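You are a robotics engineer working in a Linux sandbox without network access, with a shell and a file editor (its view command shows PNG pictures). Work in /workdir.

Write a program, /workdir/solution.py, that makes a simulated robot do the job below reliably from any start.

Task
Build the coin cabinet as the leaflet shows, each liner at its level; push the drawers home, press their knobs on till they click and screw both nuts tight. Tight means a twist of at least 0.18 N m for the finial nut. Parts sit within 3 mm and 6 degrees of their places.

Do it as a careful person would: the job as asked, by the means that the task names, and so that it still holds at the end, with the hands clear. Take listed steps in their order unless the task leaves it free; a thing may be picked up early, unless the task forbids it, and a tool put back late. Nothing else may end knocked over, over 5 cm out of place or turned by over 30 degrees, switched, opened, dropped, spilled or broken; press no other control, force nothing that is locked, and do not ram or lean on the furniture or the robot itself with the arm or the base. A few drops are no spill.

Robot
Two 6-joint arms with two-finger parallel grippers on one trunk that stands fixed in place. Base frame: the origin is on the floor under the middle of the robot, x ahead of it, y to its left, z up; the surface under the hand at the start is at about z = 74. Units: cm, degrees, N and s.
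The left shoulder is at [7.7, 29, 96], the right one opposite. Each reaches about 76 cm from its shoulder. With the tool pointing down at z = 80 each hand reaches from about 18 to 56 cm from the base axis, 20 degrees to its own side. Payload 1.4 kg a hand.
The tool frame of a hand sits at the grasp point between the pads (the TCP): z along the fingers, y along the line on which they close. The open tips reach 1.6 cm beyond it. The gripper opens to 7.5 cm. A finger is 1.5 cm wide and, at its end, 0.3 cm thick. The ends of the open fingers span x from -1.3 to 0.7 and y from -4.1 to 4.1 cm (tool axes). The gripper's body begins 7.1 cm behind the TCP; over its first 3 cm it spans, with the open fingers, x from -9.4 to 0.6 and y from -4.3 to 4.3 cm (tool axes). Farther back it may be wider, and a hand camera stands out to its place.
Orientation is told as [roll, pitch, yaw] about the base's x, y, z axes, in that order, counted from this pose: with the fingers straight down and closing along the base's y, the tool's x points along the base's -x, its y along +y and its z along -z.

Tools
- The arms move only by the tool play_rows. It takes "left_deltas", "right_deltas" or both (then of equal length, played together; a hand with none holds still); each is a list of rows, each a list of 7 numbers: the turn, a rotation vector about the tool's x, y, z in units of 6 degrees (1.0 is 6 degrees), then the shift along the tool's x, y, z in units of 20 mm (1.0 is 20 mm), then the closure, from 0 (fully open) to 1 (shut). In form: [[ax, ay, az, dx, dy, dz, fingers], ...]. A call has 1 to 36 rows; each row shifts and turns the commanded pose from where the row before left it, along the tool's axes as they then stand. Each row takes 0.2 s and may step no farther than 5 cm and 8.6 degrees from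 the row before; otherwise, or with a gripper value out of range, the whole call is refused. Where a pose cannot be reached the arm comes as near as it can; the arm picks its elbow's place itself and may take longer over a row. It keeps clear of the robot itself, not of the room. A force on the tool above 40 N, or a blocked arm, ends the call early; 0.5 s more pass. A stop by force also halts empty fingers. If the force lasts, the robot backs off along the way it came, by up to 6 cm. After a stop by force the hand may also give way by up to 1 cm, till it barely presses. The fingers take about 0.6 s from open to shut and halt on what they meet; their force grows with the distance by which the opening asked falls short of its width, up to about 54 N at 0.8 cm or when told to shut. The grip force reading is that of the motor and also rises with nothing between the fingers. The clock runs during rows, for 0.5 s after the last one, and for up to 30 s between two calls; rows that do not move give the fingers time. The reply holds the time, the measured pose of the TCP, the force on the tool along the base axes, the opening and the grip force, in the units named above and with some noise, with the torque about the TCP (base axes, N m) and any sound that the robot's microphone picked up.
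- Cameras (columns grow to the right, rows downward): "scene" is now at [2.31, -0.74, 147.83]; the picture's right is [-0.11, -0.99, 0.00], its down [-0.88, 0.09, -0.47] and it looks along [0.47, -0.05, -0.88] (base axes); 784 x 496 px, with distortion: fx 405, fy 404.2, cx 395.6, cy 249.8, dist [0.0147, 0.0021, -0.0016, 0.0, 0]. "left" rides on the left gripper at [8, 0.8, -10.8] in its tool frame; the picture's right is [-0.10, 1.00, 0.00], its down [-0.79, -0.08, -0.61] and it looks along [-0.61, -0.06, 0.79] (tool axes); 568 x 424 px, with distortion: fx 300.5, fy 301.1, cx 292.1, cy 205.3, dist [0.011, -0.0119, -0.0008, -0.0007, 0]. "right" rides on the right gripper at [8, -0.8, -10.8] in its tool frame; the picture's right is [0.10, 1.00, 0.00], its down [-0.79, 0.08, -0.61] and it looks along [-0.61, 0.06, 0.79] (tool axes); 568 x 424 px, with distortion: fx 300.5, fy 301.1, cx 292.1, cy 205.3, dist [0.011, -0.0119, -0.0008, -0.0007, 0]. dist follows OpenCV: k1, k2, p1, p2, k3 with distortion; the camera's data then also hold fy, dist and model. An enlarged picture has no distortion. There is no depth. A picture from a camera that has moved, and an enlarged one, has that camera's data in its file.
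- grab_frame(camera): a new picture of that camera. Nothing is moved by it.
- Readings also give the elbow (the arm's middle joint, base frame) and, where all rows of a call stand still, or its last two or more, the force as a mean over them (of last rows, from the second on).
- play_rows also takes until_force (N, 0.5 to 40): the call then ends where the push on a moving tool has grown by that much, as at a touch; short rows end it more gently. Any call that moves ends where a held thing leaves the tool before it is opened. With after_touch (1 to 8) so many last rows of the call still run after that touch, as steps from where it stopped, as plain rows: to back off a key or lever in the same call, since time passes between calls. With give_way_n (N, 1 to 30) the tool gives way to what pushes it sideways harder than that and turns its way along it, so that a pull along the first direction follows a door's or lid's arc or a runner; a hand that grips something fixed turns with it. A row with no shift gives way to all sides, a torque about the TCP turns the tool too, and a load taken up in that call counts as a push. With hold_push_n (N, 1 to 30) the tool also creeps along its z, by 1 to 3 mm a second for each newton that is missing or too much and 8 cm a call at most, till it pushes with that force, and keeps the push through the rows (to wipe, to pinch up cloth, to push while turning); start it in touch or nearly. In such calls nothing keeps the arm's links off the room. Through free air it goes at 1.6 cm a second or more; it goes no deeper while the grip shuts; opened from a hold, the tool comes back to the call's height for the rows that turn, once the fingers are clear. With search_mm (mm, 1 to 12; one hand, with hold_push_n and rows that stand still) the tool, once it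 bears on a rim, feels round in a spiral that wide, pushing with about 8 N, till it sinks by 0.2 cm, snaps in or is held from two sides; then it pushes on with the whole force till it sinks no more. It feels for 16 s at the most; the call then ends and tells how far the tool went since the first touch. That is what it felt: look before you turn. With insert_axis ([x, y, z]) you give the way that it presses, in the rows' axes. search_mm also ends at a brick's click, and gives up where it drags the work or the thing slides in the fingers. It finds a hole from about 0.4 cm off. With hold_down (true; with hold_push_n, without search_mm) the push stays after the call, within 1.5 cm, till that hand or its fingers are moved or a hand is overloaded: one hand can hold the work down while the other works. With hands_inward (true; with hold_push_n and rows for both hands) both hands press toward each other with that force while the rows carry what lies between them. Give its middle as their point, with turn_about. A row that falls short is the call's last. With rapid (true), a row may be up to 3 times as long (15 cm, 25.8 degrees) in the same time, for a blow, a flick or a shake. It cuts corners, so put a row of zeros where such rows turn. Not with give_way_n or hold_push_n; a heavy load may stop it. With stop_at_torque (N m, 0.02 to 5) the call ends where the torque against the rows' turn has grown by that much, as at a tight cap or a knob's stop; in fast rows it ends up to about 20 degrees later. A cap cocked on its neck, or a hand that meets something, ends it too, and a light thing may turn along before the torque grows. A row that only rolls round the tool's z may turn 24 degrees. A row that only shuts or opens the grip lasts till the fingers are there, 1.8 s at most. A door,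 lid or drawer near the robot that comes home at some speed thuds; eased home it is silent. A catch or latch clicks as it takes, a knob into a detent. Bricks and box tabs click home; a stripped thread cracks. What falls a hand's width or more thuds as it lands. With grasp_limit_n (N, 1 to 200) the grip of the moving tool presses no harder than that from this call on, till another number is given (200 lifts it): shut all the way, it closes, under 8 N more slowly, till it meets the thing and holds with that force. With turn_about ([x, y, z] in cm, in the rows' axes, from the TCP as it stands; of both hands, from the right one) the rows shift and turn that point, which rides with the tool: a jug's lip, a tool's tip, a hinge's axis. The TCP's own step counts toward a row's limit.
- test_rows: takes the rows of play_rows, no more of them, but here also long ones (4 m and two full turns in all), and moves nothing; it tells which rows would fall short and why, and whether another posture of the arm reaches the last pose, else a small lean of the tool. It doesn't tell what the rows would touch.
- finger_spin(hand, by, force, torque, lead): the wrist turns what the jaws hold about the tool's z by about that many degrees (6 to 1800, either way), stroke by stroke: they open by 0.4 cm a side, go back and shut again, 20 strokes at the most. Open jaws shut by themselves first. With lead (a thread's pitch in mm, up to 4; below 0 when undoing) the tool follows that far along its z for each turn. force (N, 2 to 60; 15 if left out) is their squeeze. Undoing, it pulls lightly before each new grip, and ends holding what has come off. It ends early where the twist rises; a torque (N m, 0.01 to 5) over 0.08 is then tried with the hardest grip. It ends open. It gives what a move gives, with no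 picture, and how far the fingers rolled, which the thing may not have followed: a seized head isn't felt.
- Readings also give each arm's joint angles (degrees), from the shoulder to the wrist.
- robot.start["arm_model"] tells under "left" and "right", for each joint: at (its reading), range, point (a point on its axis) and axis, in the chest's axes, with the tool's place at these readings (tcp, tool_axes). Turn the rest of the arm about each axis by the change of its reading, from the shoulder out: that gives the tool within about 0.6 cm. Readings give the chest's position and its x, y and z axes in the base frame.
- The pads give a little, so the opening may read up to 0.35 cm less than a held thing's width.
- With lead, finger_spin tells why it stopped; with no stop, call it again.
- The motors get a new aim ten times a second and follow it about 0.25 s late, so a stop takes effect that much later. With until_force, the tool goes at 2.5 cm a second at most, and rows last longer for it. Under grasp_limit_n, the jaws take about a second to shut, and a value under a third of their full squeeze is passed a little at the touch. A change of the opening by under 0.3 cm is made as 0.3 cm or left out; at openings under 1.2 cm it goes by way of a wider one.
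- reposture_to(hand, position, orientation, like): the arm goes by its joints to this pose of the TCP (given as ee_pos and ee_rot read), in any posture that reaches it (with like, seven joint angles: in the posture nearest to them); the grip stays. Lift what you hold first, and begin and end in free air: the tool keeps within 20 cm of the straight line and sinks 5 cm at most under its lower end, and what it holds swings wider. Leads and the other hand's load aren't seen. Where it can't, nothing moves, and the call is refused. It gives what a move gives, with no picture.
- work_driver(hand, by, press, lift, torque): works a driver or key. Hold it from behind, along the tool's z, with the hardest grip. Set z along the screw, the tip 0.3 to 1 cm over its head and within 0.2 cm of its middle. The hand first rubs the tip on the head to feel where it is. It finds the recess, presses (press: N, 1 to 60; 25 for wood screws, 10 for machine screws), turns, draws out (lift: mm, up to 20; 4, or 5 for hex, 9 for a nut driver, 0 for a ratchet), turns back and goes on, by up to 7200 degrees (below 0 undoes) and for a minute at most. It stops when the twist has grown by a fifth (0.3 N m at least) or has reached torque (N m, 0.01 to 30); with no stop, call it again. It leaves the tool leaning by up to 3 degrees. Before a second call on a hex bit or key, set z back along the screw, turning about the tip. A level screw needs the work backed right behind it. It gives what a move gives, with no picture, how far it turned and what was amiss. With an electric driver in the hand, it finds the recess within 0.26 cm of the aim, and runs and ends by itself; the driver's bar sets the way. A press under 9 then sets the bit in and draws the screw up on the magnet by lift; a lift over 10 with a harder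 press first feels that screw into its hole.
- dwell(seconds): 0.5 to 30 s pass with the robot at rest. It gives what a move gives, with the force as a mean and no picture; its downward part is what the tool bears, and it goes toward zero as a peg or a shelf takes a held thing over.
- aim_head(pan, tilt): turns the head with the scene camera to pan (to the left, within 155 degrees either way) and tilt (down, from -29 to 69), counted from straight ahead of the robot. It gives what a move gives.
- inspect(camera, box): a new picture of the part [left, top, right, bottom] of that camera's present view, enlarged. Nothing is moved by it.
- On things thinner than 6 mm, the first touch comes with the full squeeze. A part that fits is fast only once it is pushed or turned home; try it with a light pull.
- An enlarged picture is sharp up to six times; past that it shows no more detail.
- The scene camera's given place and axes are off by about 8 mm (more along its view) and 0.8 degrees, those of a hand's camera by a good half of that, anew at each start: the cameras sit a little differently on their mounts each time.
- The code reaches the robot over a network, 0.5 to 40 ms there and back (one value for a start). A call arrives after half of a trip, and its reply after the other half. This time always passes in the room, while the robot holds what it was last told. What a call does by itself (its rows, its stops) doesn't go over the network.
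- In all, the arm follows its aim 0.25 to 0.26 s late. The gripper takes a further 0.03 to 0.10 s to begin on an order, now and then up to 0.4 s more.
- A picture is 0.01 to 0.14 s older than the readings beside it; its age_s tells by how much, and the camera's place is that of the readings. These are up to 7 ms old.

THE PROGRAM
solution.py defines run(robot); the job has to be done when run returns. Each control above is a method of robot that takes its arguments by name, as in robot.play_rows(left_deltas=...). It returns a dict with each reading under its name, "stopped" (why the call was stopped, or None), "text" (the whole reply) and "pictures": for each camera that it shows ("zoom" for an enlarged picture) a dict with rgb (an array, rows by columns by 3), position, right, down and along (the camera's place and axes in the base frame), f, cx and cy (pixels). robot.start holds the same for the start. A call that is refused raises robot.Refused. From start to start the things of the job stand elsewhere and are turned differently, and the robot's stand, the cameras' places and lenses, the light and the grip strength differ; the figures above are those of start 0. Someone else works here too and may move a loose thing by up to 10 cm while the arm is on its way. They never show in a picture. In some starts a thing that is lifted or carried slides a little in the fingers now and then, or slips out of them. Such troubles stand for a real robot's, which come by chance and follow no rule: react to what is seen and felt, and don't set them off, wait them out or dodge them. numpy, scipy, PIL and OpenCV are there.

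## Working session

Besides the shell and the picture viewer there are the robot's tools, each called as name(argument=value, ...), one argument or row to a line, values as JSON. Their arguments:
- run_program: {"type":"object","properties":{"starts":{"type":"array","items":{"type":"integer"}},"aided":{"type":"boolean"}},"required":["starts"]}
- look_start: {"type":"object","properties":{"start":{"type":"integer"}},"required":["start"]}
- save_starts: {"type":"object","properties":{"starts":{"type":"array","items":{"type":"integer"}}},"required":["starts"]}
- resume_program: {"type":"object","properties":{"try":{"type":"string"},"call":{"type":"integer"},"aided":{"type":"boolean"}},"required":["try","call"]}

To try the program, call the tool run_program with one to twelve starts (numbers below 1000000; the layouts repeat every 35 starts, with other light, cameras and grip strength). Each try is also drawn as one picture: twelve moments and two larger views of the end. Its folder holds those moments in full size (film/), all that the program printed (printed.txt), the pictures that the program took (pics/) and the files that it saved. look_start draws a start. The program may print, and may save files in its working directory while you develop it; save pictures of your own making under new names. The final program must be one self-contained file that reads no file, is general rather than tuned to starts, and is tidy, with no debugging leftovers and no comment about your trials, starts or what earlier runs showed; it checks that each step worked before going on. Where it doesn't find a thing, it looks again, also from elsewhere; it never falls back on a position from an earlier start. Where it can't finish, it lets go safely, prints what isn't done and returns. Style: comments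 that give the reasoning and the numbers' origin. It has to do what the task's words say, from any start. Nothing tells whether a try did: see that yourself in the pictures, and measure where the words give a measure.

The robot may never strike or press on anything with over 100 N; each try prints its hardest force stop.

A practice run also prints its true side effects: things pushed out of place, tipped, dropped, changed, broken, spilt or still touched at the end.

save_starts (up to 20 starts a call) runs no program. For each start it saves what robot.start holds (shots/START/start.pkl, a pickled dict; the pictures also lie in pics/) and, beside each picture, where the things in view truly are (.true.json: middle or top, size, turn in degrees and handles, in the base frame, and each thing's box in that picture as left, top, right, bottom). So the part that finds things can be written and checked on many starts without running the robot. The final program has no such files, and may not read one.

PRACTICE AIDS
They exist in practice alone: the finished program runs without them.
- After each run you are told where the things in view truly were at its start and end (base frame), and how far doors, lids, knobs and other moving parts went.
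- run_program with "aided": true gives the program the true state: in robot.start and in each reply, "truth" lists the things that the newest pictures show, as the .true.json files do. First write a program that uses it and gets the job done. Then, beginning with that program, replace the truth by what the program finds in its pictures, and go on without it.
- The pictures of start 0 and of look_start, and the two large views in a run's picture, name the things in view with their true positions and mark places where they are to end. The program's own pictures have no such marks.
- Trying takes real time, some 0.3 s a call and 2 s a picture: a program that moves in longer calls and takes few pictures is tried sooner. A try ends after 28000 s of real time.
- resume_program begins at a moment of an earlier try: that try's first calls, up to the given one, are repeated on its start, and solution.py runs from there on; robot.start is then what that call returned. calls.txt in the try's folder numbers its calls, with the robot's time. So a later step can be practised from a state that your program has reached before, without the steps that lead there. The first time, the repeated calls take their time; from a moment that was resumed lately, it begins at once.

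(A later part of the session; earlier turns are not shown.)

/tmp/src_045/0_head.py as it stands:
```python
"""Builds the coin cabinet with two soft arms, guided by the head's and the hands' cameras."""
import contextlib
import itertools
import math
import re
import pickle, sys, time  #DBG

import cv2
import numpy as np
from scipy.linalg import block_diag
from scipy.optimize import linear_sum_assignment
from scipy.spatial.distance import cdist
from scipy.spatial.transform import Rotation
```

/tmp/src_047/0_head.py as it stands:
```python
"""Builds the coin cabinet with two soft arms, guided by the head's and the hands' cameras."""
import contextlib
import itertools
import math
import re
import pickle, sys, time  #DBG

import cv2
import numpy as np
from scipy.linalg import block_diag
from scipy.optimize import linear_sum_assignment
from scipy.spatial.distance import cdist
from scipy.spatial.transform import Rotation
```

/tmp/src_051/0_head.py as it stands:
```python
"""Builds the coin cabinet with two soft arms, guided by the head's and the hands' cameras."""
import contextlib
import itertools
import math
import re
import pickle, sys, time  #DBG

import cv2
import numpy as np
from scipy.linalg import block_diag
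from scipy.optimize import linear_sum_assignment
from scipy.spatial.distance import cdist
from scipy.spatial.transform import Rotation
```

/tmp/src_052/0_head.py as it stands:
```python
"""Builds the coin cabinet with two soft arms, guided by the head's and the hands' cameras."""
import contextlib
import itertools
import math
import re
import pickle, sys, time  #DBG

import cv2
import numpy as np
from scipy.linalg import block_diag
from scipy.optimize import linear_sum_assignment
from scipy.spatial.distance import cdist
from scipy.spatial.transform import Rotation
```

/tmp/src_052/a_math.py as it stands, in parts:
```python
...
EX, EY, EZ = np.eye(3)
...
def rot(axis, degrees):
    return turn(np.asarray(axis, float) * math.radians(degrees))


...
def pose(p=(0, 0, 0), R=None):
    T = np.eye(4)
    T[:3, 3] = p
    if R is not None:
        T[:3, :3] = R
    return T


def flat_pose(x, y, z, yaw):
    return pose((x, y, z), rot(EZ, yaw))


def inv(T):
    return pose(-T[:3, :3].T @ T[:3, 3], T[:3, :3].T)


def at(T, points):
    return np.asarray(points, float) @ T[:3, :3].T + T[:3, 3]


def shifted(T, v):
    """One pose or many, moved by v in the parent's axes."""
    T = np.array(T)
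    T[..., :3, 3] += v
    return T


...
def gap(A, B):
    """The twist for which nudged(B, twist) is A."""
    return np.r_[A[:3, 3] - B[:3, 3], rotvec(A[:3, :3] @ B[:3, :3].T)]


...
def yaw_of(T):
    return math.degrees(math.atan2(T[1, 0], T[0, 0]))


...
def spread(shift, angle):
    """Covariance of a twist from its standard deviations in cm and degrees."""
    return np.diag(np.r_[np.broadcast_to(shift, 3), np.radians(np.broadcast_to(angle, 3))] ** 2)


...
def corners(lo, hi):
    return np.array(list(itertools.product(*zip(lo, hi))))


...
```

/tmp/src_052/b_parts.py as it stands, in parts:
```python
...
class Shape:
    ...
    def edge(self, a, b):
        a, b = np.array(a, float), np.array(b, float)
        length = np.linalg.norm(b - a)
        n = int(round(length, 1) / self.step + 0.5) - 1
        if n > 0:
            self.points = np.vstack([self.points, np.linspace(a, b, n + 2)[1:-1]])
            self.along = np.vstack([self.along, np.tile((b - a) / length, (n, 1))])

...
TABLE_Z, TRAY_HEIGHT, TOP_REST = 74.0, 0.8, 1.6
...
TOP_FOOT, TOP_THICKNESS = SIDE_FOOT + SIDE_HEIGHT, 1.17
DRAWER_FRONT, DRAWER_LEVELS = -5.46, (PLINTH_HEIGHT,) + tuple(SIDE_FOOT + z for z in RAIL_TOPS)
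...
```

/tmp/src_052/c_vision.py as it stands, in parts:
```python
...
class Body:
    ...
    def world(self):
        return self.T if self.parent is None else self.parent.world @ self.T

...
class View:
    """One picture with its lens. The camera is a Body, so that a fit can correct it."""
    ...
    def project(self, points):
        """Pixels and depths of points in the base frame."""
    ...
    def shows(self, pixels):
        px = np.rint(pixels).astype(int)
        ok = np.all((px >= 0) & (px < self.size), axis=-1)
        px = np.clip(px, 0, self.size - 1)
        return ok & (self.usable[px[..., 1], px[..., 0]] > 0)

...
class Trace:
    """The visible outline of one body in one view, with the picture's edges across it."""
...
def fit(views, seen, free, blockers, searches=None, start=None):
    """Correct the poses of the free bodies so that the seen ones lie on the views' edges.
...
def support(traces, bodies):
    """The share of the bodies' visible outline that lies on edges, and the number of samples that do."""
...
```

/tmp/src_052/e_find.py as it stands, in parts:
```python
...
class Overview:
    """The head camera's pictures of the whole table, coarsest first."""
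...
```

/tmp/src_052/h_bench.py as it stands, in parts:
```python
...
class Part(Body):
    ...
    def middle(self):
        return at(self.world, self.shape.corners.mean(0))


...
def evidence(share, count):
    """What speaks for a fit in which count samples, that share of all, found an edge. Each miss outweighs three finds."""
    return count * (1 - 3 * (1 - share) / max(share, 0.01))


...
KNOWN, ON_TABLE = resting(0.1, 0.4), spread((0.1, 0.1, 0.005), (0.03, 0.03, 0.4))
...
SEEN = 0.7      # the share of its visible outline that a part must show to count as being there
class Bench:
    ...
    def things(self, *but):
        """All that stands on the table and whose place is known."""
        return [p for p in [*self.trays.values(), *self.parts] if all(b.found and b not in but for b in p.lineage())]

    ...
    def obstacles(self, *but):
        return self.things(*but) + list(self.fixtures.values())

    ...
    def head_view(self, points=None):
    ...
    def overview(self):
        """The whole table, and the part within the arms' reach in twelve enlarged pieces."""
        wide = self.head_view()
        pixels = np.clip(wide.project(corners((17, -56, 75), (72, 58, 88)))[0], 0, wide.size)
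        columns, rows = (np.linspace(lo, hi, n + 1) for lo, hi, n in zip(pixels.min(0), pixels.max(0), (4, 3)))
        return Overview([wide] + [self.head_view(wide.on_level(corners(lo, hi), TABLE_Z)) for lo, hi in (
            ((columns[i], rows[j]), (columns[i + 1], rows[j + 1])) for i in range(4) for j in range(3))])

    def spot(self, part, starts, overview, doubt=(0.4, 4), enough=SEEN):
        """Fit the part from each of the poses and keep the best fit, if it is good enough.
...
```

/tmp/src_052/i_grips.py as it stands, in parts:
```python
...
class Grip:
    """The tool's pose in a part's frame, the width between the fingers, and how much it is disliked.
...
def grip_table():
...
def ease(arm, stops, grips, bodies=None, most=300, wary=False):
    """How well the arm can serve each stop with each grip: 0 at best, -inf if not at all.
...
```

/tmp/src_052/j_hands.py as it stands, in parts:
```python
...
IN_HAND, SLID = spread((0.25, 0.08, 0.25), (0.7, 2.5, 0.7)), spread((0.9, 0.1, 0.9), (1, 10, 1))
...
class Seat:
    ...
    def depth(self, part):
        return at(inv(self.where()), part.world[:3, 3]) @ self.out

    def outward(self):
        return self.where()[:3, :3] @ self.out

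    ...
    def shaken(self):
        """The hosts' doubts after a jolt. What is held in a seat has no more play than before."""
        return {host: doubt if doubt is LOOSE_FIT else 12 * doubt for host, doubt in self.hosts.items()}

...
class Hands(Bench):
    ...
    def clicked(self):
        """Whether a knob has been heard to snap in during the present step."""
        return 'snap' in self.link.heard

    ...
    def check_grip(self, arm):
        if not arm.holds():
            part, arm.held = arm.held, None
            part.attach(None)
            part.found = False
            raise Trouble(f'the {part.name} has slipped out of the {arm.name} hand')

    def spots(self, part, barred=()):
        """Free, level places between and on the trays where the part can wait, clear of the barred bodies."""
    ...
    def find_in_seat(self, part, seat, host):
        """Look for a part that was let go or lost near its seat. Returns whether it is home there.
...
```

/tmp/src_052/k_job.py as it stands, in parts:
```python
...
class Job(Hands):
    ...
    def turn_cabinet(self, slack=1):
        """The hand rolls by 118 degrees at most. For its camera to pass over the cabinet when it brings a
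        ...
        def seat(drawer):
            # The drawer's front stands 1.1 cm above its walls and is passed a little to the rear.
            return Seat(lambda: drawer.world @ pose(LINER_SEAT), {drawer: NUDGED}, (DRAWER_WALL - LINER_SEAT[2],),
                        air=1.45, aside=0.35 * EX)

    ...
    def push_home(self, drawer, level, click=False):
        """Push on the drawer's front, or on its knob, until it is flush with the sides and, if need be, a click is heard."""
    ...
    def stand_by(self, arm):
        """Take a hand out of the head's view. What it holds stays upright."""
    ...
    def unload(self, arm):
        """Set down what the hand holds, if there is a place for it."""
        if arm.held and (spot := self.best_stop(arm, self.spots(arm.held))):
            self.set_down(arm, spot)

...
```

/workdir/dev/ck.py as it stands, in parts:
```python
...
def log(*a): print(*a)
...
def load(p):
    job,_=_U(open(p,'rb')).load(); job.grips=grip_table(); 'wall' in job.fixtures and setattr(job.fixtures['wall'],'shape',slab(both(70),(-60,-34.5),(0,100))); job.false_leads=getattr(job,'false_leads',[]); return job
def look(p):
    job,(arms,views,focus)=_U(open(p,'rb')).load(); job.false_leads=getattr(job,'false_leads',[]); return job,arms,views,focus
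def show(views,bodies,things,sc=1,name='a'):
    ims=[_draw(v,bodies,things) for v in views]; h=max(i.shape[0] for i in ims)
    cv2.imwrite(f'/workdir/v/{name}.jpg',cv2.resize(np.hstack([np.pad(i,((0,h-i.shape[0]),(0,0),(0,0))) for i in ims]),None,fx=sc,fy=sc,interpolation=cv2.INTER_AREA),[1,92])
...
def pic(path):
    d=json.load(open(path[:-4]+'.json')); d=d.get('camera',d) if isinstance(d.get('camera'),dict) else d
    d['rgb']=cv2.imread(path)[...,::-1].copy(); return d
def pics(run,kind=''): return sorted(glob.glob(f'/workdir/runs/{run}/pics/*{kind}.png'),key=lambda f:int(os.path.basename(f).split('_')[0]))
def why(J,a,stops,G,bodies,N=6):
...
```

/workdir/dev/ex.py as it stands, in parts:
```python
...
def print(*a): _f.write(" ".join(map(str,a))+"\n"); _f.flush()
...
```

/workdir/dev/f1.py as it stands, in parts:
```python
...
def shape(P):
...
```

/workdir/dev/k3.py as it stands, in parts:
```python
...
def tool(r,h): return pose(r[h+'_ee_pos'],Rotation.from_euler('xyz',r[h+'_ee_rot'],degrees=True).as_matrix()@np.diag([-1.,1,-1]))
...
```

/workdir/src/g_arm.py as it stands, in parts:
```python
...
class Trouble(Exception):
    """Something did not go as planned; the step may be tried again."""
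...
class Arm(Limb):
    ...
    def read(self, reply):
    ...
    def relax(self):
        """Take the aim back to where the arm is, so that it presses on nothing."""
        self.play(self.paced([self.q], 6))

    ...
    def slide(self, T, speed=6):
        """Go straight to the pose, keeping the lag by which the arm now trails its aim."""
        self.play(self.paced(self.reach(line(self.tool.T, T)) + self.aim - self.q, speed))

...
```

```bash
cd /workdir; dev/pa <<'E'
@@ j_
<<<<
NUDGED = spread((0.15, 0.15, 0.005), (0.03, 0.03, 0.7))      # the doubt in a thing that may have been touched
LOOSE_FIT = spread((0.08, 0.08, 0.03), (0.4, 0.4, 0.7))      # the play of a part in its seat
====
>>>>
<<<<
        # The part may have swivelled about the middle of the pads.
…        return False

    def line_up
====
        # The part may have swivelled about the middle of the pads. A few edges would match in any pose.
        for angle in (0, 20, -20, 40, -40):
            part.T = pose(pivot, rot(EY, angle)) @ pose(-pivot) @ before
            if self.measure(arms, {**seat.shaken(), part: SLID}, 0.62 if angle else 0.5, least=40):
                return True
        # What the fingers hide is taken to lie in them as before.
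        part.T = before
        return sum(Trace(view, part, self.things(), 0).count for view in self.views) < 40 and self.measure(arms, hosts)

    def line_up
>>>>
<<<<
            self.line_up(arms, seat, twin, 0.12 if seat.gates else 0.3)
====
            self.line_up(arms, seat, twin, 0.12 if seat.gates else 0.3)
            clear = arm.tool.T
>>>>
<<<<
            arm.slide(shifted(arm.tool.T, seat.outward() * (seat.hover + 0.5 - seat.depth(part))), 4)
====
            fed = max(seat.hover - seat.depth(part), (clear - arm.tool.T)[:3, 3] @ seat.outward())
            arm.slide(shifted(arm.tool.T, seat.outward() * (fed + 0.5)), 4)
            if part.kind == 'knob':
                self.look(arms, {}, at(host.world, host.shape.corners))
                self.find_on_rails(host, self.views)
>>>>
@@ h_
<<<<
TABLE_FRONT = -21.0 
====
NUDGED = spread((0.15, 0.15, 0.005), (0.03, 0.03, 0.7))      # the doubt in a thing that may have been touched
LOOSE_FIT = spread((0.08, 0.08, 0.03), (0.4, 0.4, 0.7))      # the play of a part in its seat
SLIDING = spread((0.3, 0.08, 0.02), (0.2, 0.2, 0.7))        # the doubt in a drawer on its rails
TABLE_FRONT = -21.0 
>>>>
<<<<
        for starts, doubt in (([T], (0.2, 2)), ([T], (1.2, 8)), ([T @ G for G in grid], (1.5, 8))):
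…        raise Trouble('the cabinet is not seen')
====
        # At last less is asked for, since a drawer may stand open.
        for starts, doubt, enough in (([T], (0.2, 2), SEEN), ([T], (1.2, 8), SEEN), ([T @ G for G in grid], (1.5, 8), 0.62)):
            seen = self.spot(self.plinth, starts, overview if len(starts) == 1 else Overview(overview.views[:1]), doubt, enough)
            self.plinth.found = True
            if seen:
                self.plinth.T = flat_pose(*self.plinth.T[:2, 3], TABLE_Z, yaw_of(self.plinth.T))
                break
        else:
            raise Trouble('the cabinet is not seen')
        views = [self.head_view(at(self.plinth.T, corners((DRAWER_FRONT - 8, -7, 0), (6, 7, TOP_FOOT))))]
        for drawer in self.drawers[::-1]:
            if drawer.parent is self.plinth:
                self.find_on_rails(drawer, views)

    def find_on_rails(self, drawer, views):
        """A drawer in the cabinet may have been drawn out. It is moved where the pictures speak clearly more for it."""
        T, family, fits = drawer.T, self.family(drawer), []
        for out in (0, *(T[0, 3] - DRAWER_FRONT + np.arange(0, 8.5, 0.6))):
            drawer.T, drawer.cov = shifted(T, -out * EX), SLIDING
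            score = evidence(*support(fit(views, family, [drawer], self.things()), family))
            fits.append((score - 40, drawer.T) if fits else (score, T))
        drawer.T, drawer.cov = max(fits, key=lambda entry: entry[0])[1], KNOWN
        log('  on rails', drawer.name, 'out %.2f -> %.2f' % (DRAWER_FRONT - T[0, 3], DRAWER_FRONT - drawer.T[0, 3]), [round(f[0]) for f in fits])  #DBG
>>>>
<<<<
    def measure(self, arms, focus, enough=0.5):
        """Lay the shapes over the last pictures one by one, then make one scene of what was matched."""
====
    def measure(self, arms, focus, enough=0.5, least=12):
        """Lay the shapes over the last pictures one by one, then make one scene of what was matched.

        A body counts as seen if the share enough of its outline's samples lie on edges, and least of them at any rate.
        """
>>>>
<<<<
        good = shares[0] > 0.5 and np.all(shares[1:] > enough) and np.all(counts >= 12)
====
        # What is held fast in a seat need not show.
        excused = [False] + [doubt is LOOSE_FIT and sum(t.count for t in traces if t.body is b) < 40 for b, doubt in focus.items()]
        good = np.all((shares > [0.5] + [enough] * len(focus)) & (counts >= least) | excused)
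>>>>
@@ k_
<<<<
SLIDING = spread((0.3, 0.08, 0.02), (0.2, 0.2, 0.7))        # the doubt in a drawer on its rails
====
>>>>
<<<<
        for arm in self.arms:
            arm.relax()
            if arm.held:
…            self.stand_by(arm)
====
        for arm in self.arms:
            arm.relax()
            if arm.held:
                with contextlib.suppress(Trouble):
                    self.check_grip(arm)
        # An empty hand goes first, since it may be in the other's way.
        for arm in sorted(self.arms, key=lambda a: a.held is not None):
            # A fresh grip may do better, but the thin panels would not stand on their own.
            if failures > 1 and arm.held and arm.held.kind not in ('back', 'board'):
                self.unload(arm)
            self.stand_by(arm)
>>>>
E
cat > dev/t32.py <<'E'
exec(open('dev/ck.py').read())
for run,n in [('052_start70',107),('052_start70',116),('052_start70',95),('052_start69',117),('052_start69',113),('052_start59',104),('052_start59',106)]:
    J,arms,views,focus=look(f'runs/{run}/s/{n:03d}.pkl'); print(run,n,[b.name for b in focus]); t=time.time()
    host=[b for b in focus if b.kind=='drawer'][0]
    J.find_on_rails(host,views)
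    for d in J.drawers[::-1]: J.find_on_rails(d,views[-1:])
    print(time.time()-t)
E
python3 dev/t32.py
```

```text
052_start70 107 ['plinth', 'drawer 1', 'knob 4']
  on rails drawer 1 out -0.16 -> -0.16 [-151, -192, -1010, -1414, -1461, -1540, -1530, -2542, -2288, -2018, -1774, -1811, -1887, -2012, -2132, -2153]
  on rails drawer 4 out -0.18 -> -0.18 [-416, -569, -547, -687, -677, -819, -849, -904, -945, -1038, -1074, -805, -700, -773, -775, -563]
  on rails drawer 3 out -0.15 -> -0.15 [-89, -124, -238, -344, -355, -437, -448, -445, -404, -323, -361, -365, -367, -385, -449, -399]
  on rails drawer 2 out -0.06 -> -0.06 [-111, -151, -196, -302, -275, -196, -139, -154, -164, -149, -244, -259, -216, -225, -253, -150]
  on rails drawer 1 out -0.16 -> 3.60 [-53, -105, -101, -82, -62, -57, -61, -40, -62, -65, -110, -84, -60, -57, -40, -40]
5.667667865753174
052_start70 116 ['plinth', 'drawer 1', 'knob 4']
  on rails drawer 1 out -0.16 -> -0.16 [-322, -546, -806, -828, -1141, -961, -1168, -1291, -1597, -1462, -1163, -514, -420, -1003, -1426, -1321]
  on rails drawer 4 out -0.18 -> -0.18 [319, 279, 272, -614, -621, -861, -866, -1093, -1097, -968, -1024, -1037, -992, -1023, -938, -915]
  on rails drawer 3 out -0.15 -> -0.15 [93, 53, -136, -165, -156, -128, -262, -457, -451, -506, -552, -612, -592, -603, -609, -569]
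  on rails drawer 2 out -0.06 -> -0.06 [80, 28, 44, -60, -86, -277, -340, -358, -345, -357, -388, -376, -327, -353, -299, -282]
  on rails drawer 1 out -0.16 -> -0.16 [-53, -81, -142, -139, -214, -211, -273, -207, -219, -209, -262, -102, -122, -139, -295, -255]
5.897046804428101
052_start70 95 ['plinth', 'drawer 1', 'knob 3']
  on rails drawer 1 out -0.14 -> -0.12 [151, 159, -223, -212, -186, -659, -612, -768, -924, -1205, -1327, -1400, -1322, -1411, -1572, -1582]
  on rails drawer 4 out -0.18 -> -0.18 [268, 224, 227, -451, -453, -469, -403, -337, -381, -327, -552, -596, -387, -173, -165, -164]
  on rails drawer 3 out -0.15 -> -0.15 [0, -40, -41, -40, -40, -40, -40, -40, -40, -40, -40, -40, -40, -40, -40, -40]
  on rails drawer 2 out -0.06 -> -0.06 [0, -40, -40, -40, -40, -40, -40, -40, -40, -40, -40, -40, -40, -40, -40, -40]
  on rails drawer 1 out -0.12 -> -0.12 [0, -40, -40, -40, -40, -40, -40, -40, -40, -40, -40, -40, -40, -40, -40, -40]
3.7650771141052246
052_start69 117 ['plinth', 'drawer 4', 'knob 3']
  on rails drawer 4 out -0.20 -> -0.20 [422, 383, 375, -1088, -1533, -1799, -1751, -1877, -1601, -1697, -1689, -1840, -1719, -1714, -1939, -1872]
  on rails drawer 4 out -0.20 -> -0.20 [645, 605, 605, -640, -995, -955, -913, -715, -728, -939, -917, -1058, -979, -968, -972, -1087]
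  on rails drawer 3 out -0.11 -> -0.11 [43, 1, 1, -152, -241, -271, -325, -305, -332, -430, -441, -625, -709, -876, -1113, -1157]
  on rails drawer 2 out -0.27 -> -0.27 [39, 16, 16, -130, -271, -280, -255, -508, -466, -485, -597, -693, -969, -1086, -1200, -1216]
  on rails drawer 1 out -0.25 -> -0.25 [38, 2, 6, -137, -185, -389, -447, -422, -545, -820, -815, -953, -1116, -1133, -1202, -1229]
7.730083227157593
052_start69 113 ['plinth', 'drawer 4', 'knob 3']
  on rails drawer 4 out 0.01 -> 0.01 [744, 689, 710, -1226, -1219, -2028, -1866, -1901, -1669, -1685, -1895, -2111, -2072, -2206, -2138, -2130]
  on rails drawer 4 out 0.01 -> 0.01 [754, 714, 714, -620, -963, -943, -972, -871, -888, -926, -940, -880, -1092, -1071, -1017, -1039]
  on rails drawer 3 out -0.11 -> -0.11 [49, 11, 9, -40, -193, -221, -189, -301, -426, -434, -573, -595, -698, -775, -1056, -989]
  on rails drawer 2 out -0.27 -> -0.27 [36, -4, -7, -131, -218, -206, -217, -467, -439, -453, -565, -689, -861, -874, -950, -897]
  on rails drawer 1 out -0.25 -> -0.25 [37, -24, -114, -110, -113, -348, -347, -359, -507, -606, -779, -798, -814, -841, -802, -807]
7.1339991092681885
052_start59 104 ['plinth', 'drawer 3', 'knob 3']
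  on rails drawer 3 out -0.11 -> -0.18 [37, -3, 50, -74, -106, -432, -617, -940, -957, -1136, -1175, -1094, -1277, -1444, -1302, -1309]
  on rails drawer 4 out -0.17 -> -0.17 [0, -40, -40, -40, -40, -40, -40, -40, -149, -173, -152, -174, -178, -208, -241, -202]
  on rails drawer 3 out -0.18 -> -0.18 [0, -40, -40, -40, -40, -40, -40, -40, -40, -40, -40, -40, -40, -40, -57, -51]
  on rails drawer 2 out -0.12 -> -0.12 [0, -40, -40, -40, -40, -40, -40, -40, -40, -114, -114, -156, -172, -257, -40, -302]
  on rails drawer 1 out -0.04 -> -0.04 [0, -40, -40, -40, -40, -40, -125, -135, -121, -192, -222, -221, -40, -330, -40, -498]
3.666076421737671
052_start59 106 ['plinth', 'drawer 3', 'knob 3']
  on rails drawer 3 out 0.03 -> 0.03 [151, 96, 93, -130, -293, -275, -492, -559, -1085, -1006, -1061, -1195, -1173, -1322, -1435, -1303]
  on rails drawer 4 out -0.17 -> -0.17 [0, -40, -40, -40, -40, -40, -40, -40, -40, -40, -40, -40, -40, -110, -116, -109]
  on rails drawer 3 out 0.03 -> 0.03 [0, -40, -40, -40, -40, -40, -40, -40, -40, -40, -69, -115, -122, -195, -191, -227]
  on rails drawer 2 out -0.12 -> -0.12 [0, -40, -40, -40, -40, -40, -40, -40, -40, -59, -137, -134, -201, -231, -244, -299]
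  on rails drawer 1 out -0.04 -> -0.04 [0, -40, -40, -40, -40, -40, -69, -65, -112, -207, -220, -270, -272, -286, -255, -271]
2.851620674133301
```

```bash
cd /workdir; cat > dev/t32.py <<'E'
exec(open('dev/ck.py').read())
J=load('runs/052_start70/ck_end.pkl')
P=pics('052_start70'); print([os.path.basename(p) for p in P[-15:]])
views=[View(pic(p),J.head) for p in P[-13:]]
outline=at(J.plinth.T, corners((DRAWER_FRONT - 8, -7, 0), (6, 7, TOP_FOOT)))
views=sorted(views[1:],key=lambda v:-v.shows(v.project(outline)[0]).sum())[:2]
for d in J.drawers[::-1]: J.find_on_rails(d,views)
show(views,J.family(J.plinth),J.things())
E
python3 dev/t32.py
```

```text
['1315_zoom.png', '1316_zoom.png', '1321_scene.png', '1322_zoom.png', '1323_zoom.png', '1324_zoom.png', '1325_zoom.png', '1326_zoom.png', '1327_zoom.png', '1328_zoom.png', '1329_zoom.png', '1330_zoom.png', '1331_zoom.png', '1332_zoom.png', '1333_zoom.png']
  on rails drawer 4 out -0.18 -> -0.18 [936, 900, 896, -1078, -1406, -1652, -1627, -1622, -1575, -1433, -2051, -1972, -2193, -2146, -2129, -2131]
  on rails drawer 3 out -0.15 -> -0.15 [150, 110, -226, -263, -228, -506, -754, -773, -1087, -1262, -1021, -1321, -1345, -1667, -1840, -1846]
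  on rails drawer 2 out -0.06 -> -0.06 [153, 113, -13, -17, -533, -508, -932, -920, -928, -1151, -1161, -1168, -1331, -1374, -1049, -767]
  on rails drawer 1 out -0.40 -> -0.40 [-28, -267, -244, -236, -571, -563, -563, -778, -743, -774, -982, -357, -389, -358, -589, -901]
```

View /workdir/v/a.jpg

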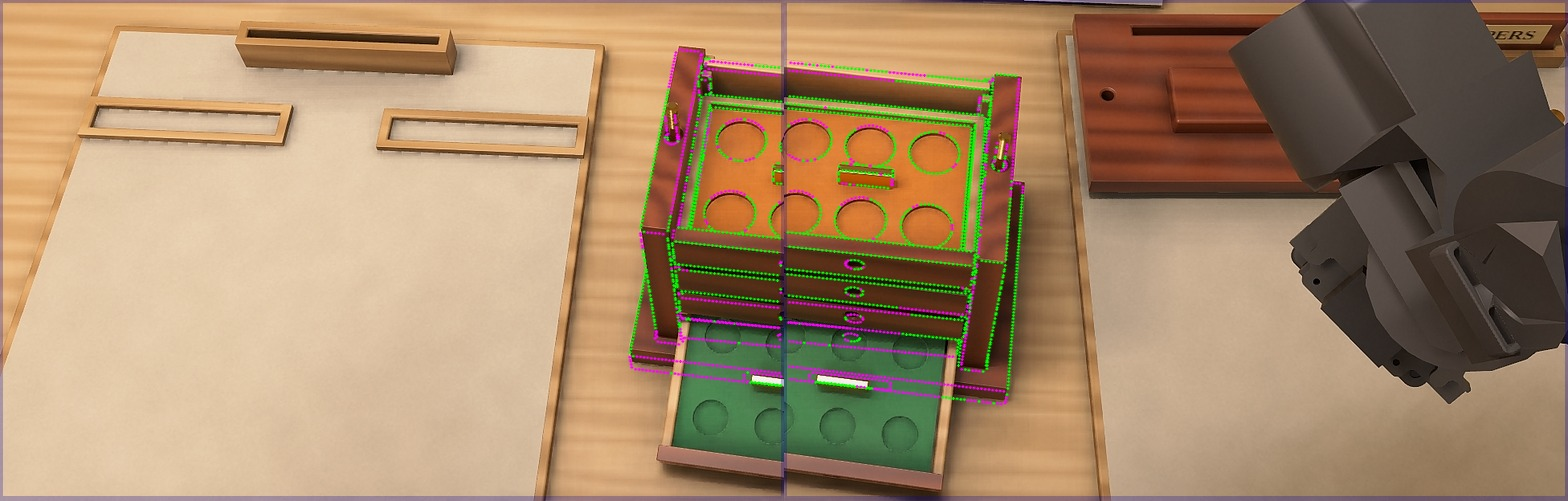

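```bash
cd /workdir; dev/pa <<'E'
@@ h_
<<<<
        T, family, fits = drawer.T, self.family(drawer), []
…        drawer.T, drawer.cov = max(fits, key=lambda entry: entry[0])[1], KNOWN
====
        T, family, things = drawer.T, self.family(drawer), self.things()
        fits = [(max(0, evidence(*support(fit(views, family, [], things, []), family))) + 60, T)]
        for out in np.arange(0, 8.5, 0.6):
            # The farther out it is, the more it may hang and skew.
            drawer.T = shifted(T, (DRAWER_FRONT - out - T[0, 3]) * EX)
            drawer.cov = SLIDING + spread((0, 0.04 * out, 0.06 * out), (0, 0.4 * out, 0.3 * out))
            fits.append((evidence(*support(fit(views, family, [drawer], things), family)), drawer.T))
        drawer.T, drawer.cov = max(fits, key=lambda entry: entry[0])[1], KNOWN
>>>>
E
grep -n "^def fit" -A48 src/c_vision.py; python3 dev/t32.py
```

```text
265:def fit(views, seen, free, blockers, searches=None, start=None):
266-    """Correct the poses of the free bodies so that the seen ones lie on the views' edges.
267-
268-    searches lists pairs like (seen, free) for which a coarse search comes first. The free bodies' doubts
269-    are counted from start, or else from where they are. Returns the traces.
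270-    """
271-    rng = np.random.default_rng(0)
272-    start = start or [b.T for b in free]
273-
274-    def trace(bodies, reach):
275-        traces = [Trace(v, b, blockers, reach) for v in views for b in bodies]
276-        return [t for t in traces if t.count >= 3]
277-
278-    for shown, moved in [(seen, free)] if searches is None else searches:
279-        traces = trace(shown, 0)
280-        if traces:
281-            J = np.vstack([t.slopes(moved) for t in traces])
282-            doubt = np.percentile(np.sqrt(((J @ doubt_of(moved)) * J).sum(1)), 85)
283-            if doubt > 1.0:
284-                traces = trace(shown, int(np.clip(3 * doubt + 2, 5, 70)))
285-                nudge_all(moved, coarse_search(traces, moved, doubt_of(moved), rng))
286-    for widths in ((2.5, 2.0, 1.5), (1.5, 1.0, 1.0, 0.8, 0.8)):
287-        traces = trace(seen, 6)
288-        refine(traces, free, start, widths)
289-    return traces
290-
291-
292-def support(traces, bodies):
293-    """The share of the bodies' visible outline that lies on edges, and the number of samples that do."""
294-    good = total = 0
295-    for t in traces:
296-        if t.body in bodies:
297-            way, weight = t.match(0.7 + 0.7 * t.noise[:, None])
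298-            good, total = good + int(((np.abs(way) < 0.8 + t.noise) & (weight > 0.15)).sum()), total + t.count
299-    return good / max(total, 1), good
['1315_zoom.png', '1316_zoom.png', '1321_scene.png', '1322_zoom.png', '1323_zoom.png', '1324_zoom.png', '1325_zoom.png', '1326_zoom.png', '1327_zoom.png', '1328_zoom.png', '1329_zoom.png', '1330_zoom.png', '1331_zoom.png', '1332_zoom.png', '1333_zoom.png']Traceback (most recent call last):
  File "/workdir/dev/t32.py", line 7, in <module>
    for d in J.drawers[::-1]: J.find_on_rails(d,views)
                              ~~~~~~~~~~~~~~~^^^^^^^^^
  File "/workdir/src/h_bench.py", line 330, in find_on_rails
    fits = [(max(0, evidence(*support(fit(views, family, [], things, []), family))) + 60, T)]
                                      ~~~^^^^^^^^^^^^^^^^^^^^^^^^^^^^^^^
  File "/workdir/src/c_vision.py", line 288, in fit
    refine(traces, free, start, widths)
    ~~~~~~^^^^^^^^^^^^^^^^^^^^^^^^^^^^^
  File "/workdir/src/c_vision.py", line 248, in refine
    info = np.linalg.inv(doubt_of(free))
    _assert_stacked_square(a)
    ~~~~~~~~~~~~~~~~~~~~~~^^^
    raise LinAlgError('Last 2 dimensions of the array must be square')
numpy.linalg.LinAlgError: Last 2 dimensions of the array must be square
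```

```bash
cd /workdir; dev/pa <<'E'
@@ h_
<<<<
        fits = [(max(0, evidence(*support(fit(views, family, [], things, []), family))) + 60, T)]
====
        drawer.cov = SLIDING
        fits = [(max(0, evidence(*support(fit(views, family, [drawer], things), family))) + 60, T)]
>>>>
E
cat >> dev/t32.py <<'E'
d=J.drawers[0]; T=d.T
for out in (6,6.6,7.2):
    d.T=shifted(T,(DRAWER_FRONT-out-T[0,3])*EX); d.cov=SLIDING + spread((0, 0.04 * out, 0.06 * out), (0, 0.4 * out, 0.3 * out))
    tr=fit(views,J.family(d),[d],J.things()); print(gap(d.T,T)*D,[support(tr,[b]) for b in J.family(d)])
    if out==6.6: show(views,J.family(J.plinth),J.things())
E
python3 dev/t32.py
```

```text
['1315_zoom.png', '1316_zoom.png', '1321_scene.png', '1322_zoom.png', '1323_zoom.png', '1324_zoom.png', '1325_zoom.png', '1326_zoom.png', '1327_zoom.png', '1328_zoom.png', '1329_zoom.png', '1330_zoom.png', '1331_zoom.png', '1332_zoom.png', '1333_zoom.png']
  on rails drawer 4 out -0.18 -> -0.18 [996, 940, 944, -1050, -1371, -1430, -1474, -1522, -1576, -1354, -1532, -1802, -2082, -1838, -1733, -1922]
  on rails drawer 3 out -0.15 -> -0.15 [210, 150, -186, -198, -192, -269, -714, -596, -929, -997, -1087, -1170, -1219, -1429, -1485, -1054]
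  on rails drawer 2 out -0.06 -> -0.06 [213, 153, 37, 43, -477, -423, -707, -795, -809, -980, -887, -1055, -1232, -1071, -645, -636]
  on rails drawer 1 out -0.40 -> -0.40 [60, -227, -204, -214, -460, -450, -453, -688, -738, -742, -836, -239, -244, -233, -177, -711]
[-7.27  0.13 -0.35  0.07  0.   -2.16] [(0.7651006711409396, 342), (0.5683060109289617, 208)]
[-7.3   0.13 -0.29  0.05  0.1  -2.16] [(0.7645739910313901, 341), (0.5655737704918032, 207)]
[-7.74  0.13 -0.63  0.05 -6.24 -2.24] [(0.777292576419214, 356), (0.5603217158176944, 209)]
```

View /workdir/v/a.jpg

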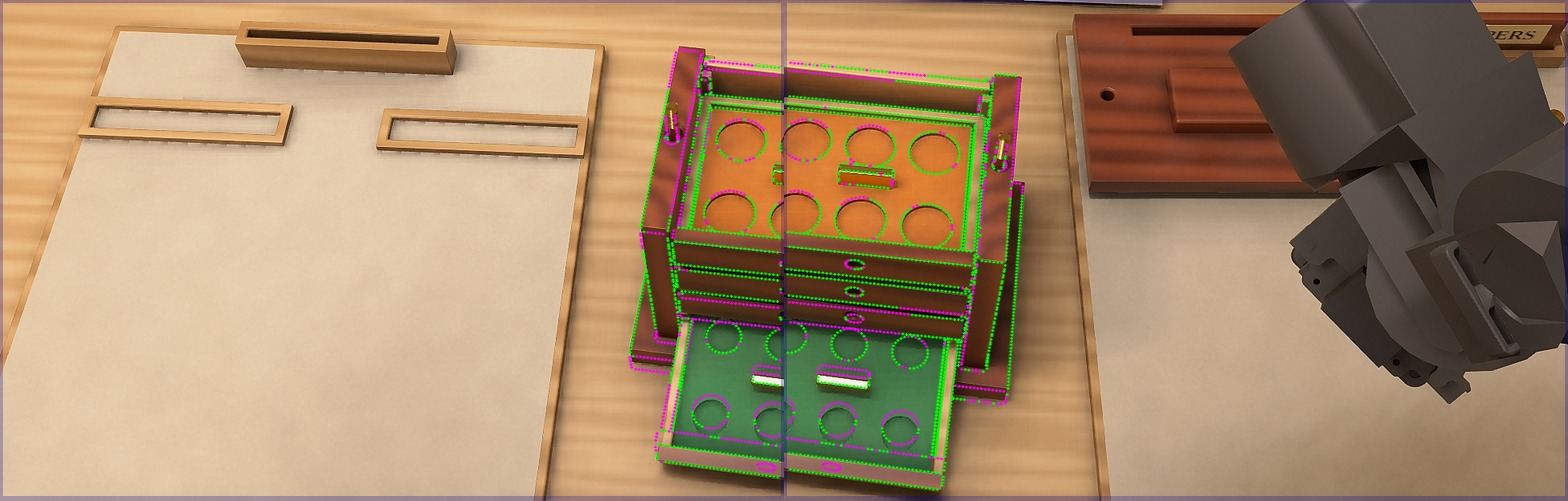

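```bash
cd /workdir; dev/pa <<'E'
@@ h_
<<<<
        T, family, things = drawer.T, self.family(drawer), self.things()
…        drawer.T, drawer.cov = max(fits, key=lambda entry: entry[0])[1], KNOWN
====
        def score(out):
            # The farther out it is, the more it may hang and skew.
            drawer.cov = SLIDING + spread((0, 0.04 * out, 0.06 * out), (0, 0.4 * out, 0.3 * out))
            return evidence(*support(fit(views, [drawer], [drawer], self.things()), [drawer]), 1.5)

        T = drawer.T
        fits = [(max(0, score(0)) + 60, T)]
        for out in np.arange(0, 8.5, 0.6):
            drawer.T = shifted(T, (DRAWER_FRONT - out - T[0, 3]) * EX)
            fits.append((score(out), drawer.T))
        drawer.T, drawer.cov = max(fits, key=lambda entry: entry[0])[1], KNOWN
>>>>
<<<<
def evidence(share, count):
    """What speaks for a fit in which count samples, that share of all, found an edge. Each miss outweighs three finds."""
    return count * (1 - 3 * (1 - share) / max(share, 0.01))
====
def evidence(share, count, weight=3):
    """What speaks for a fit in which count samples, that share of all, found an edge. Each miss outweighs weight finds."""
    return count * (1 - weight * (1 - share) / max(share, 0.01))
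>>>>
E
python3 dev/t32.py | head -5; cat > dev/t33.py <<'E'
exec(open('dev/ck.py').read())
import subprocess
for run,n in [('052_start70',107),('052_start70',116),('052_start70',95),('052_start69',117),('052_start59',104),('052_start59',106)]:
    J,arms,views,focus=look(f'runs/{run}/s/{n:03d}.pkl'); print(run,n,[b.name for b in focus]); t=time.time()
    host=[b for b in focus if b.kind=='drawer'][0]
    J.find_on_rails(host,views)
E
python3 dev/t33.py; grep -n "drawn out True 0\.\|drawn out True -" -B6 runs/04[6-9]*/dbg.txt runs/05*/dbg.txt | grep "look\|drawn\|drawer" | cut -c1-170
```

```text
['1315_zoom.png', '1316_zoom.png', '1321_scene.png', '1322_zoom.png', '1323_zoom.png', '1324_zoom.png', '1325_zoom.png', '1326_zoom.png', '1327_zoom.png', '1328_zoom.png', '1329_zoom.png', '1330_zoom.png', '1331_zoom.png', '1332_zoom.png', '1333_zoom.png']
  on rails drawer 4 out -0.18 -> -0.18 [621, 574, 574, 61, 56, -82, -62, -27, -33, -279, -332, -334, -371, -396, -456, -199]
  on rails drawer 3 out -0.15 -> -0.15 [219, 159, 56, 43, -17, -2, -134, -128, -110, -278, -248, -241, -268, -197, -266, -69]
  on rails drawer 2 out -0.06 -> -0.06 [220, 160, 129, 136, -113, -102, -248, -244, -221, -224, -202, -240, -131, 29, 144, 149]
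  on rails drawer 1 out -0.40 -> 7.64 [74, -107, -60, -73, -183, -163, -163, -146, -156, -171, -26, 165, 169, 292, 300, 304]
052_start70 107 ['plinth', 'drawer 1', 'knob 4']
  on rails drawer 1 out -0.16 -> -0.16 [60, -59, -444, -468, -464, -302, -271, -528, -269, -190, -156, -64, -224, -205, -132, -227]
052_start70 116 ['plinth', 'drawer 1', 'knob 4']
  on rails drawer 1 out -0.16 -> 6.28 [60, -128, -160, -4, -288, -304, -227, -177, -117, -117, 169, 163, 207, 93, 107, 8]
052_start70 95 ['plinth', 'drawer 1', 'knob 3']
  on rails drawer 1 out -0.14 -> -0.14 [303, 278, 216, 145, 164, 4, 6, 52, -25, 1, -387, -199, -274, -254, -237, -246]
052_start69 117 ['plinth', 'drawer 4', 'knob 3']
  on rails drawer 4 out -0.20 -> -0.20 [463, 415, 428, 22, -44, -335, -256, -178, -324, -394, -306, -313, -394, -275, -274, -327]
052_start59 104 ['plinth', 'drawer 3', 'knob 3']
  on rails drawer 3 out -0.11 -> -0.11 [223, 162, 166, 64, 114, 19, -59, 11, 4, -335, -138, -206, -339, -341, -284, -245]
052_start59 106 ['plinth', 'drawer 3', 'knob 3']
  on rails drawer 3 out 0.03 -> 0.03 [277, 208, 214, 95, -25, -6, -51, -95, -151, -133, -189, -166, -85, -324, -226, -291]
runs/047_start35/dbg.txt-1067- look #105 c1079 True [0.83, 0.7, 0.84] right [ 0.13 -0.16 -0.09 -0.21 -0.09 -0.27] left [-0.08  0.01 -0.01 -0.01  0.08 -0.07] 
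runs/047_start35/dbg.txt-1069-      drawer 2 [-1.77 -0.09 -0.04  0.01 -1.49  0.53] 0.89/130 0.99/134 0.80/82 0.96/171 0.00/0 
runs/047_start35/dbg.txt:1071:  drawn out True -0.006126029744287109
runs/047_start36/dbg.txt-938- look #99 c959 True [0.71, 0.71, 0.82] right [ 0.11 -0.19 -0.05 -0.01 -0.02 -0.31] left [-0.07  0.04 -0.01 -0.01 -0.15 -0.17] 
runs/047_start36/dbg.txt-940-      drawer 1 [-1.32 -0.08 -0.03  0.   -2.01  0.72] 0.90/134 0.99/138 0.68/79 0.92/173 0.00/0 
runs/047_start36/dbg.txt:942:  drawn out True 0.2060162144863753
runs/047_start37/dbg.txt-996- look #93 c936 True [0.69, 0.63, 0.81] left [-0.11  0.05 -0.16  0.07  0.36  0.06] right [-0.03  0.01 -0.01 -0.02  0.04  0.02] 
runs/047_start37/dbg.txt-998-      drawer 2 [-0.88  0.12  0.13  1.48 -0.54  6.44] 0.91/148 0.80/156 0.79/57 0.84/102 0.79/48 
runs/047_start37/dbg.txt:1000:  drawn out True 0.5008297967972624
```

```bash
cd /workdir; dev/pa <<'E'
@@ j_
<<<<
            if part.kind == 'knob':
                self.look(arms, {}, at(host.world, host.shape.corners))
                self.find_on_rails(host, self.views)
====
>>>>
@@ k_
<<<<
        if not self.clicked() and self.knobs[i].parent is None:
            self.turn_cabinet(2)
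====
        if not self.clicked() and self.knobs[i].found and self.knobs[i].parent is None and self.knobs[i].way_out is None:
            # A pin that had stuck may have drawn the drawer out.
            if DRAWER_FRONT - drawer.T[0, 3] > 0.6:
                self.push_home(drawer, DRAWER_LEVELS[i])
            self.turn_cabinet(2)
>>>>
<<<<
        if not self.clicked():
            print(f'The {knob.name} is pressed on as far as it goes, but no click was heard.')
====
        if not self.clicked():
            if not self.find_in_seat(knob, seat, drawer) or seat.depth(knob) > 0.25:
                raise Trouble(f'the {knob.name} does not snap in')
            print(f'The {knob.name} is pressed on as far as it goes, but no click was heard.')
>>>>
E
cat > dev/t34.py <<'E'
exec(open('dev/ck.py').read())
J,arms,views,focus=look('runs/052_start65/s/044.pkl'); J.grips=grip_table()
a=J.left; d=a.held; print(d.name,d.world[:3,3],a.grip.T[:3,2],a.grip.T[:3,0])
sp=J.spots(d); print(len(sp))
g=Grip(inv(d.T),a.grip.width,0,a.grip.back,a.grip.firm)
print(np.isfinite(ease(a,sp,[g])).sum(), np.isfinite(ease(a,sp,[g],J.obstacles(a.tool))).sum())
why(J,a,sp,[g],J.obstacles(a.tool))
print([(p.name,p.middle.round()) for p in J.things()])
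E
python3 dev/t34.py; grep -n "PUT\|TAKE\|watch" runs/052_start65/dbg.txt | sed -n '/liner/,$p' | head -30 | cut -c1-170; cat src/i_grips.py | sed -n 130,250p
```

```text
drawer 1 [28.38 17.11 76.03] [ 0.    0.71 -0.71] [-0.    0.71  0.71]
54
7 0
left joints ok 7 -0.1 room ok 0 -inf
   -0.2 g0 z [-0.   -0.71 -0.71] x [-0.   -0.71  0.71] trunk 1.30 [ -2.  39. 137.   3. -46. -93.] {'table': -0.13}
   -0.5 g0 z [ 0.    0.71 -0.71] x [0.   0.71 0.71] trunk -0.29 [-60.  59.  93.  72.  19.  23.] {'table': -0.13}
   -0.1 g0 z [-0.   -0.71 -0.71] x [-0.   -0.71  0.71] trunk 1.30 [  7.  40. 134.  14. -46. -81.] {'left tray': -0.91, 'table': -0.13}
   -0.1 g0 z [-0.   -0.71 -0.71] x [-0.   -0.71  0.71] trunk 1.30 [ 15.  42. 129.  25. -44. -69.] {'left tray': -0.93, 'table': -0.13}
   -2.3 g0 z [ 0.    0.71 -0.71] x [0.   0.71 0.71] trunk -0.36 [-63.  65.  79.  80.  17.  21.] {'right tray': -0.38, 'red liner': -1.46, 'table': -0.13}
   -0.5 g0 z [ 0.71 -0.   -0.71] x [ 0.71 -0.    0.71] trunk -6.46 [-79.  34. 162. -24.  43. 105.] {'table': -0.13, 'plate': -6.75, 'mast': -5.33}
[('left tray', array([44., 41., 76.])), ('right tray', array([ 43., -15.,  75.])), ('green liner', array([33., 16., 77.])), ('red liner', array([29., -5., 76.])), ('blue liner', array([ 42., -18.,  76.])), ('orange liner', array([ 28., -21.,  76.])), ('top', array([54., -8., 77.])), ('plinth', array([44., 14., 82.])), ('left side', array([46., 20., 81.])), ('right side', array([43.,  8., 81.])), ('back', array([49., 13., 81.])), ('drawer 1', array([33., 16., 77.])), ('drawer 2', array([34., 50., 76.])), ('drawer 3', array([45., 34., 76.])), ('drawer 4', array([46., 49., 76.])), ('board', array([ 58., -25.,  77.])), ('nut 1', array([ 64., -27.,  75.])), ('nut 2', array([ 52., -21.,  76.])), ('knob 1', array([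 56., -35.,  75.])), ('knob 2', array([ 42., -31.,  76.])), ('knob 3', array([ 43., -26.,  76.])), ('knob 4', array([ 37., -28.,  76.]))]
372:TAKE green liner right score -3.6 tcp [ 0.   -0.62  2.49] z [ 0.    0.71 -0.71] x [ 0.   -0.71 -0.71] to (array([25.83, 13.58, 74.  ]), 0)
379:PUT green liner right [25.83 13.58 74.  ] 0
394:TAKE green liner left score -0.1 tcp [0.   0.   2.45] z [ 0.  0. -1.] x [-0.  1.  0.] to (array([32.92, 34.53, 75.26]), 177)
401:PUT green liner left [32.92 34.53 75.26] 0
403: watch right from [  0.9  -29.02   3.48] sine 0.88 [np.float64(0.22), np.float64(0.6)]
437:TAKE drawer 1 left score -2.2 tcp [ 0.4  -4.32  2.94] z [ 0.    0.71 -0.71] x [-0.    0.71  0.71] to (array([34.58, 15.99, 76.17]), -12)
444:PUT drawer 1 left [38.85 14.98 76.17] 4.5
490:PUT drawer 1 left [38.79 15.   76.18] 4.5
536:PUT drawer 1 left [38.8  15.01 76.18] 4.5
583:PUT drawer 1 left [38.79 15.01 76.18] 4.5
629:PUT drawer 1 left [38.79 15.01 76.18] 4.5
675:PUT drawer 1 left [38.8  15.01 76.18] 4.5
721:PUT drawer 1 left [38.8  15.01 76.18] 4.5
767:PUT drawer 1 left [38.79 15.01 76.18] 4.5
813:PUT drawer 1 left [38.79 15.01 76.18] 4.5
859:PUT drawer 1 left [38.79 15.01 76.18] 4.5


def spinners():
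    """Grips for turning a nut. The grasp point lies beside the wrist's axis, so a small lean keeps the wrist
    more still. The nut lies well inside the pads, since at their straight edge it would be squeezed out."""
    return [pinches([(0, 0, 0.35)], EY, (tilt,), NUT_WIDTH)[0].T @ pose((0.35, 0, 0)) for tilt in (-8, 0, -16, 8)]


def twins(kind):
    """The turns about its own z after which a part of this kind looks the same."""
    count = 24 if kind in ('nut', 'knob') else 2 if kind == 'back' or kind in WELL_RADII else 1
    return [flat_pose(0, 0, 0, 360 * i / count) for i in range(count)]


class Stop:
    """A pose in which a part is taken or left, the way out of it (cm, base axes), and its cost.

    twin is the turn of the part that it stands for; short, at a seat, is how far from home the part is left.
    """

    def __init__(self, T, out, cost=0.0, twin=None, short=None):
        self.T, self.out, self.cost, self.twin, self.short = T, np.asarray(out, float), cost, twin, short


def ease(arm, stops, grips, bodies=None, most=300, wary=False):
    """How well the arm can serve each stop with each grip: 0 at best, -inf if not at all.

    Without bodies only the joints are judged. With them, the most promising pairs are also checked
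    for room: on the way in with the part, and on the way out with opened fingers. The other arm
    is taken to make way, unless wary.
    """
    T = np.array([s.T for s in stops])[:, None] @ np.array([g.T for g in grips])
    out = np.array([s.out for s in stops])[:, None]
    back = np.array([g.back for g in grips])
    keys = [drawn_back(T, back * k) for k in (0, 0.5, 1)] + [shifted(T, out * k) for k in (0.3, 0.65, 1)]
    q, slack = arm.backward(np.stack(keys, 2))
    slack = np.where(np.abs(np.diff(q[:, :, [2, 1, 0, 3, 4, 5]], axis=2)).max((2, 3)) < 45, slack.min(2), -1)
    score = np.where(slack > 1.5, -3 * np.exp(-slack / 5), -np.inf) - np.array([s.cost for s in stops])[:, None]
    score -= 2.5 * arm.unlucky(q).max(2)
    score[np.outer([s.short is not None for s in stops], [not g.firm for g in grips])] = -np.inf
    # Poses that put the hand's heel or its camera into the table need no closer check.
    score[(T[..., 2, :3] @ PALM_BALLS[:, :3].T + T[..., 2, 3:] - PALM_BALLS[:, 3]).min(-1) < TABLE_Z - 0.2] = -np.inf
    if bodies is None:
        return score
    # Each grip's best stops come first.
    order = np.argsort((np.argsort(np.argsort(-score, 0), 0) - 0.1 * score).ravel())[:most]
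    pairs = np.array(np.unravel_index(order[np.isfinite(score.ravel()[order])], score.shape)).T
    checked = np.full(score.shape, -np.inf)
    widths = np.array([g.width for g in grips])
    for width in set(widths[pairs[:, 1]]):
        i, j = pairs[widths[pairs[:, 1]] == width].T
        room = arm.room(q[i, j].reshape(-1, 6), bodies, width + 2 * SPARE, wary=wary).reshape(-1, 6).min(1)
        least = np.array([grips[k].least_room for k in j])
        checked[i, j] = np.where(room > least, score[i, j] - 2 * np.exp(-np.maximum(room, least) / 0.25), -np.inf)
    return checked


def pick_stops(part):
    out = PANELS.get(part.kind, 2.0) * EZ if part.way_out is None else part.way_out
    # A round part's turns are counted from the one in which its x is uppermost.
    first = flat_pose(0, 0, 0, math.degrees(math.atan2(part.world[2, 1], part.world[2, 0])) * isinstance(part.shape, Turned))
    return [Stop(part.world @ first @ S, out, twin=first @ S) for S in twins(part.kind)]


def best_grip(arms, stops, grips, bodies, wary=False):
    """The arm and the grip that serve all of the stops best."""
    score = np.array([ease(arm, stops, grips, bodies, 600, wary).sum(0) - [g.cost for g in grips] for arm in arms])
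    if not np.isfinite(score.max()):
        raise Trouble('no hand reaches there')
    k, j = np.unravel_index(score.argmax(), score.shape)
    log('GRIP', arms[k].name, score.max(), grips[j].T[:3, 3], 'z', grips[j].T[:3, 2], 'x', grips[j].T[:3, 0])  #DBG
    return arms[k], grips[j]


class Move:
    """One carry: the arm, the grip, and the stops at its two ends."""

    def __init__(self, arm, grip, start, end, score):
        self.arm, self.grip, self.start, self.end, self.score = arm, grip, start, end, score


def best_move(arms, grips, starts, ends, bodies, spots):
    """The best carry from one of the starts to one of the ends, or the first of two by way of a spot.

    The bodies are in the way; spots() lists free places on the table.
    """
    dislike = np.array([g.cost for g in grips])
    take = {arm: ease(arm, starts, grips, bodies, 450) - dislike for arm in arms}
    leave = {arm: ease(arm, ends, grips, bodies) for arm in arms}
    moves = []
    for arm in arms:
        total = take[arm].max(0) + leave[arm].max(0)
        j = total.argmax()
        moves.append(Move(arm, grips[j], starts[take[arm][:, j].argmax()], ends[leave[arm][:, j].argmax()], total[j]))
    # A change of grip costs about as much as a joint right at its limit.
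    detour = 3.0
    if max(m.score for m in moves) < -detour - 1 and (places := spots()):
        def totals(stops, obstacles):
            """Per stop the score of the best pair of carries, and the arm and grip of the first."""
            first, second = np.full((2, len(stops), len(arms), len(grips)), -np.inf)
            for k, arm in enumerate(arms):
                before, after = take[arm].max(0), leave[arm].max(0) - dislike
                used = np.flatnonzero(np.isfinite(np.maximum(before, after)))
                if len(used):
                    there = ease(arm, stops, [grips[j] for j in used], obstacles, 500)
                    first[:, k, used], second[:, k, used] = before[used] + there, after[used] + there
            first, second = first.reshape(len(stops), -1), second.reshape(len(stops), -1)
            return first.max(1) + second.max(1) - detour, first.argmax(1)

        rough = totals(places, None)[0]
        ranked = [places[i] for i in np.argsort(-rough) if np.isfinite(rough[i])]
        for batch in [ranked[:24]] + [ranked[24 + k::max(8, len(ranked) // 24)] for k in range(8)]:
            if batch:
                total, first = totals(batch, bodies)
                i = total.argmax()
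                k, j = divmod(first[i], len(grips))
                moves.append(Move(arms[k], grips[j], starts[take[arms[k]][:, j].argmax()], batch[i], total[i]))
                if total[i] > -detour - 2.5:
                    break
    move = max(moves, key=lambda m: m.score)
    return move if np.isfinite(move.score) else None
```

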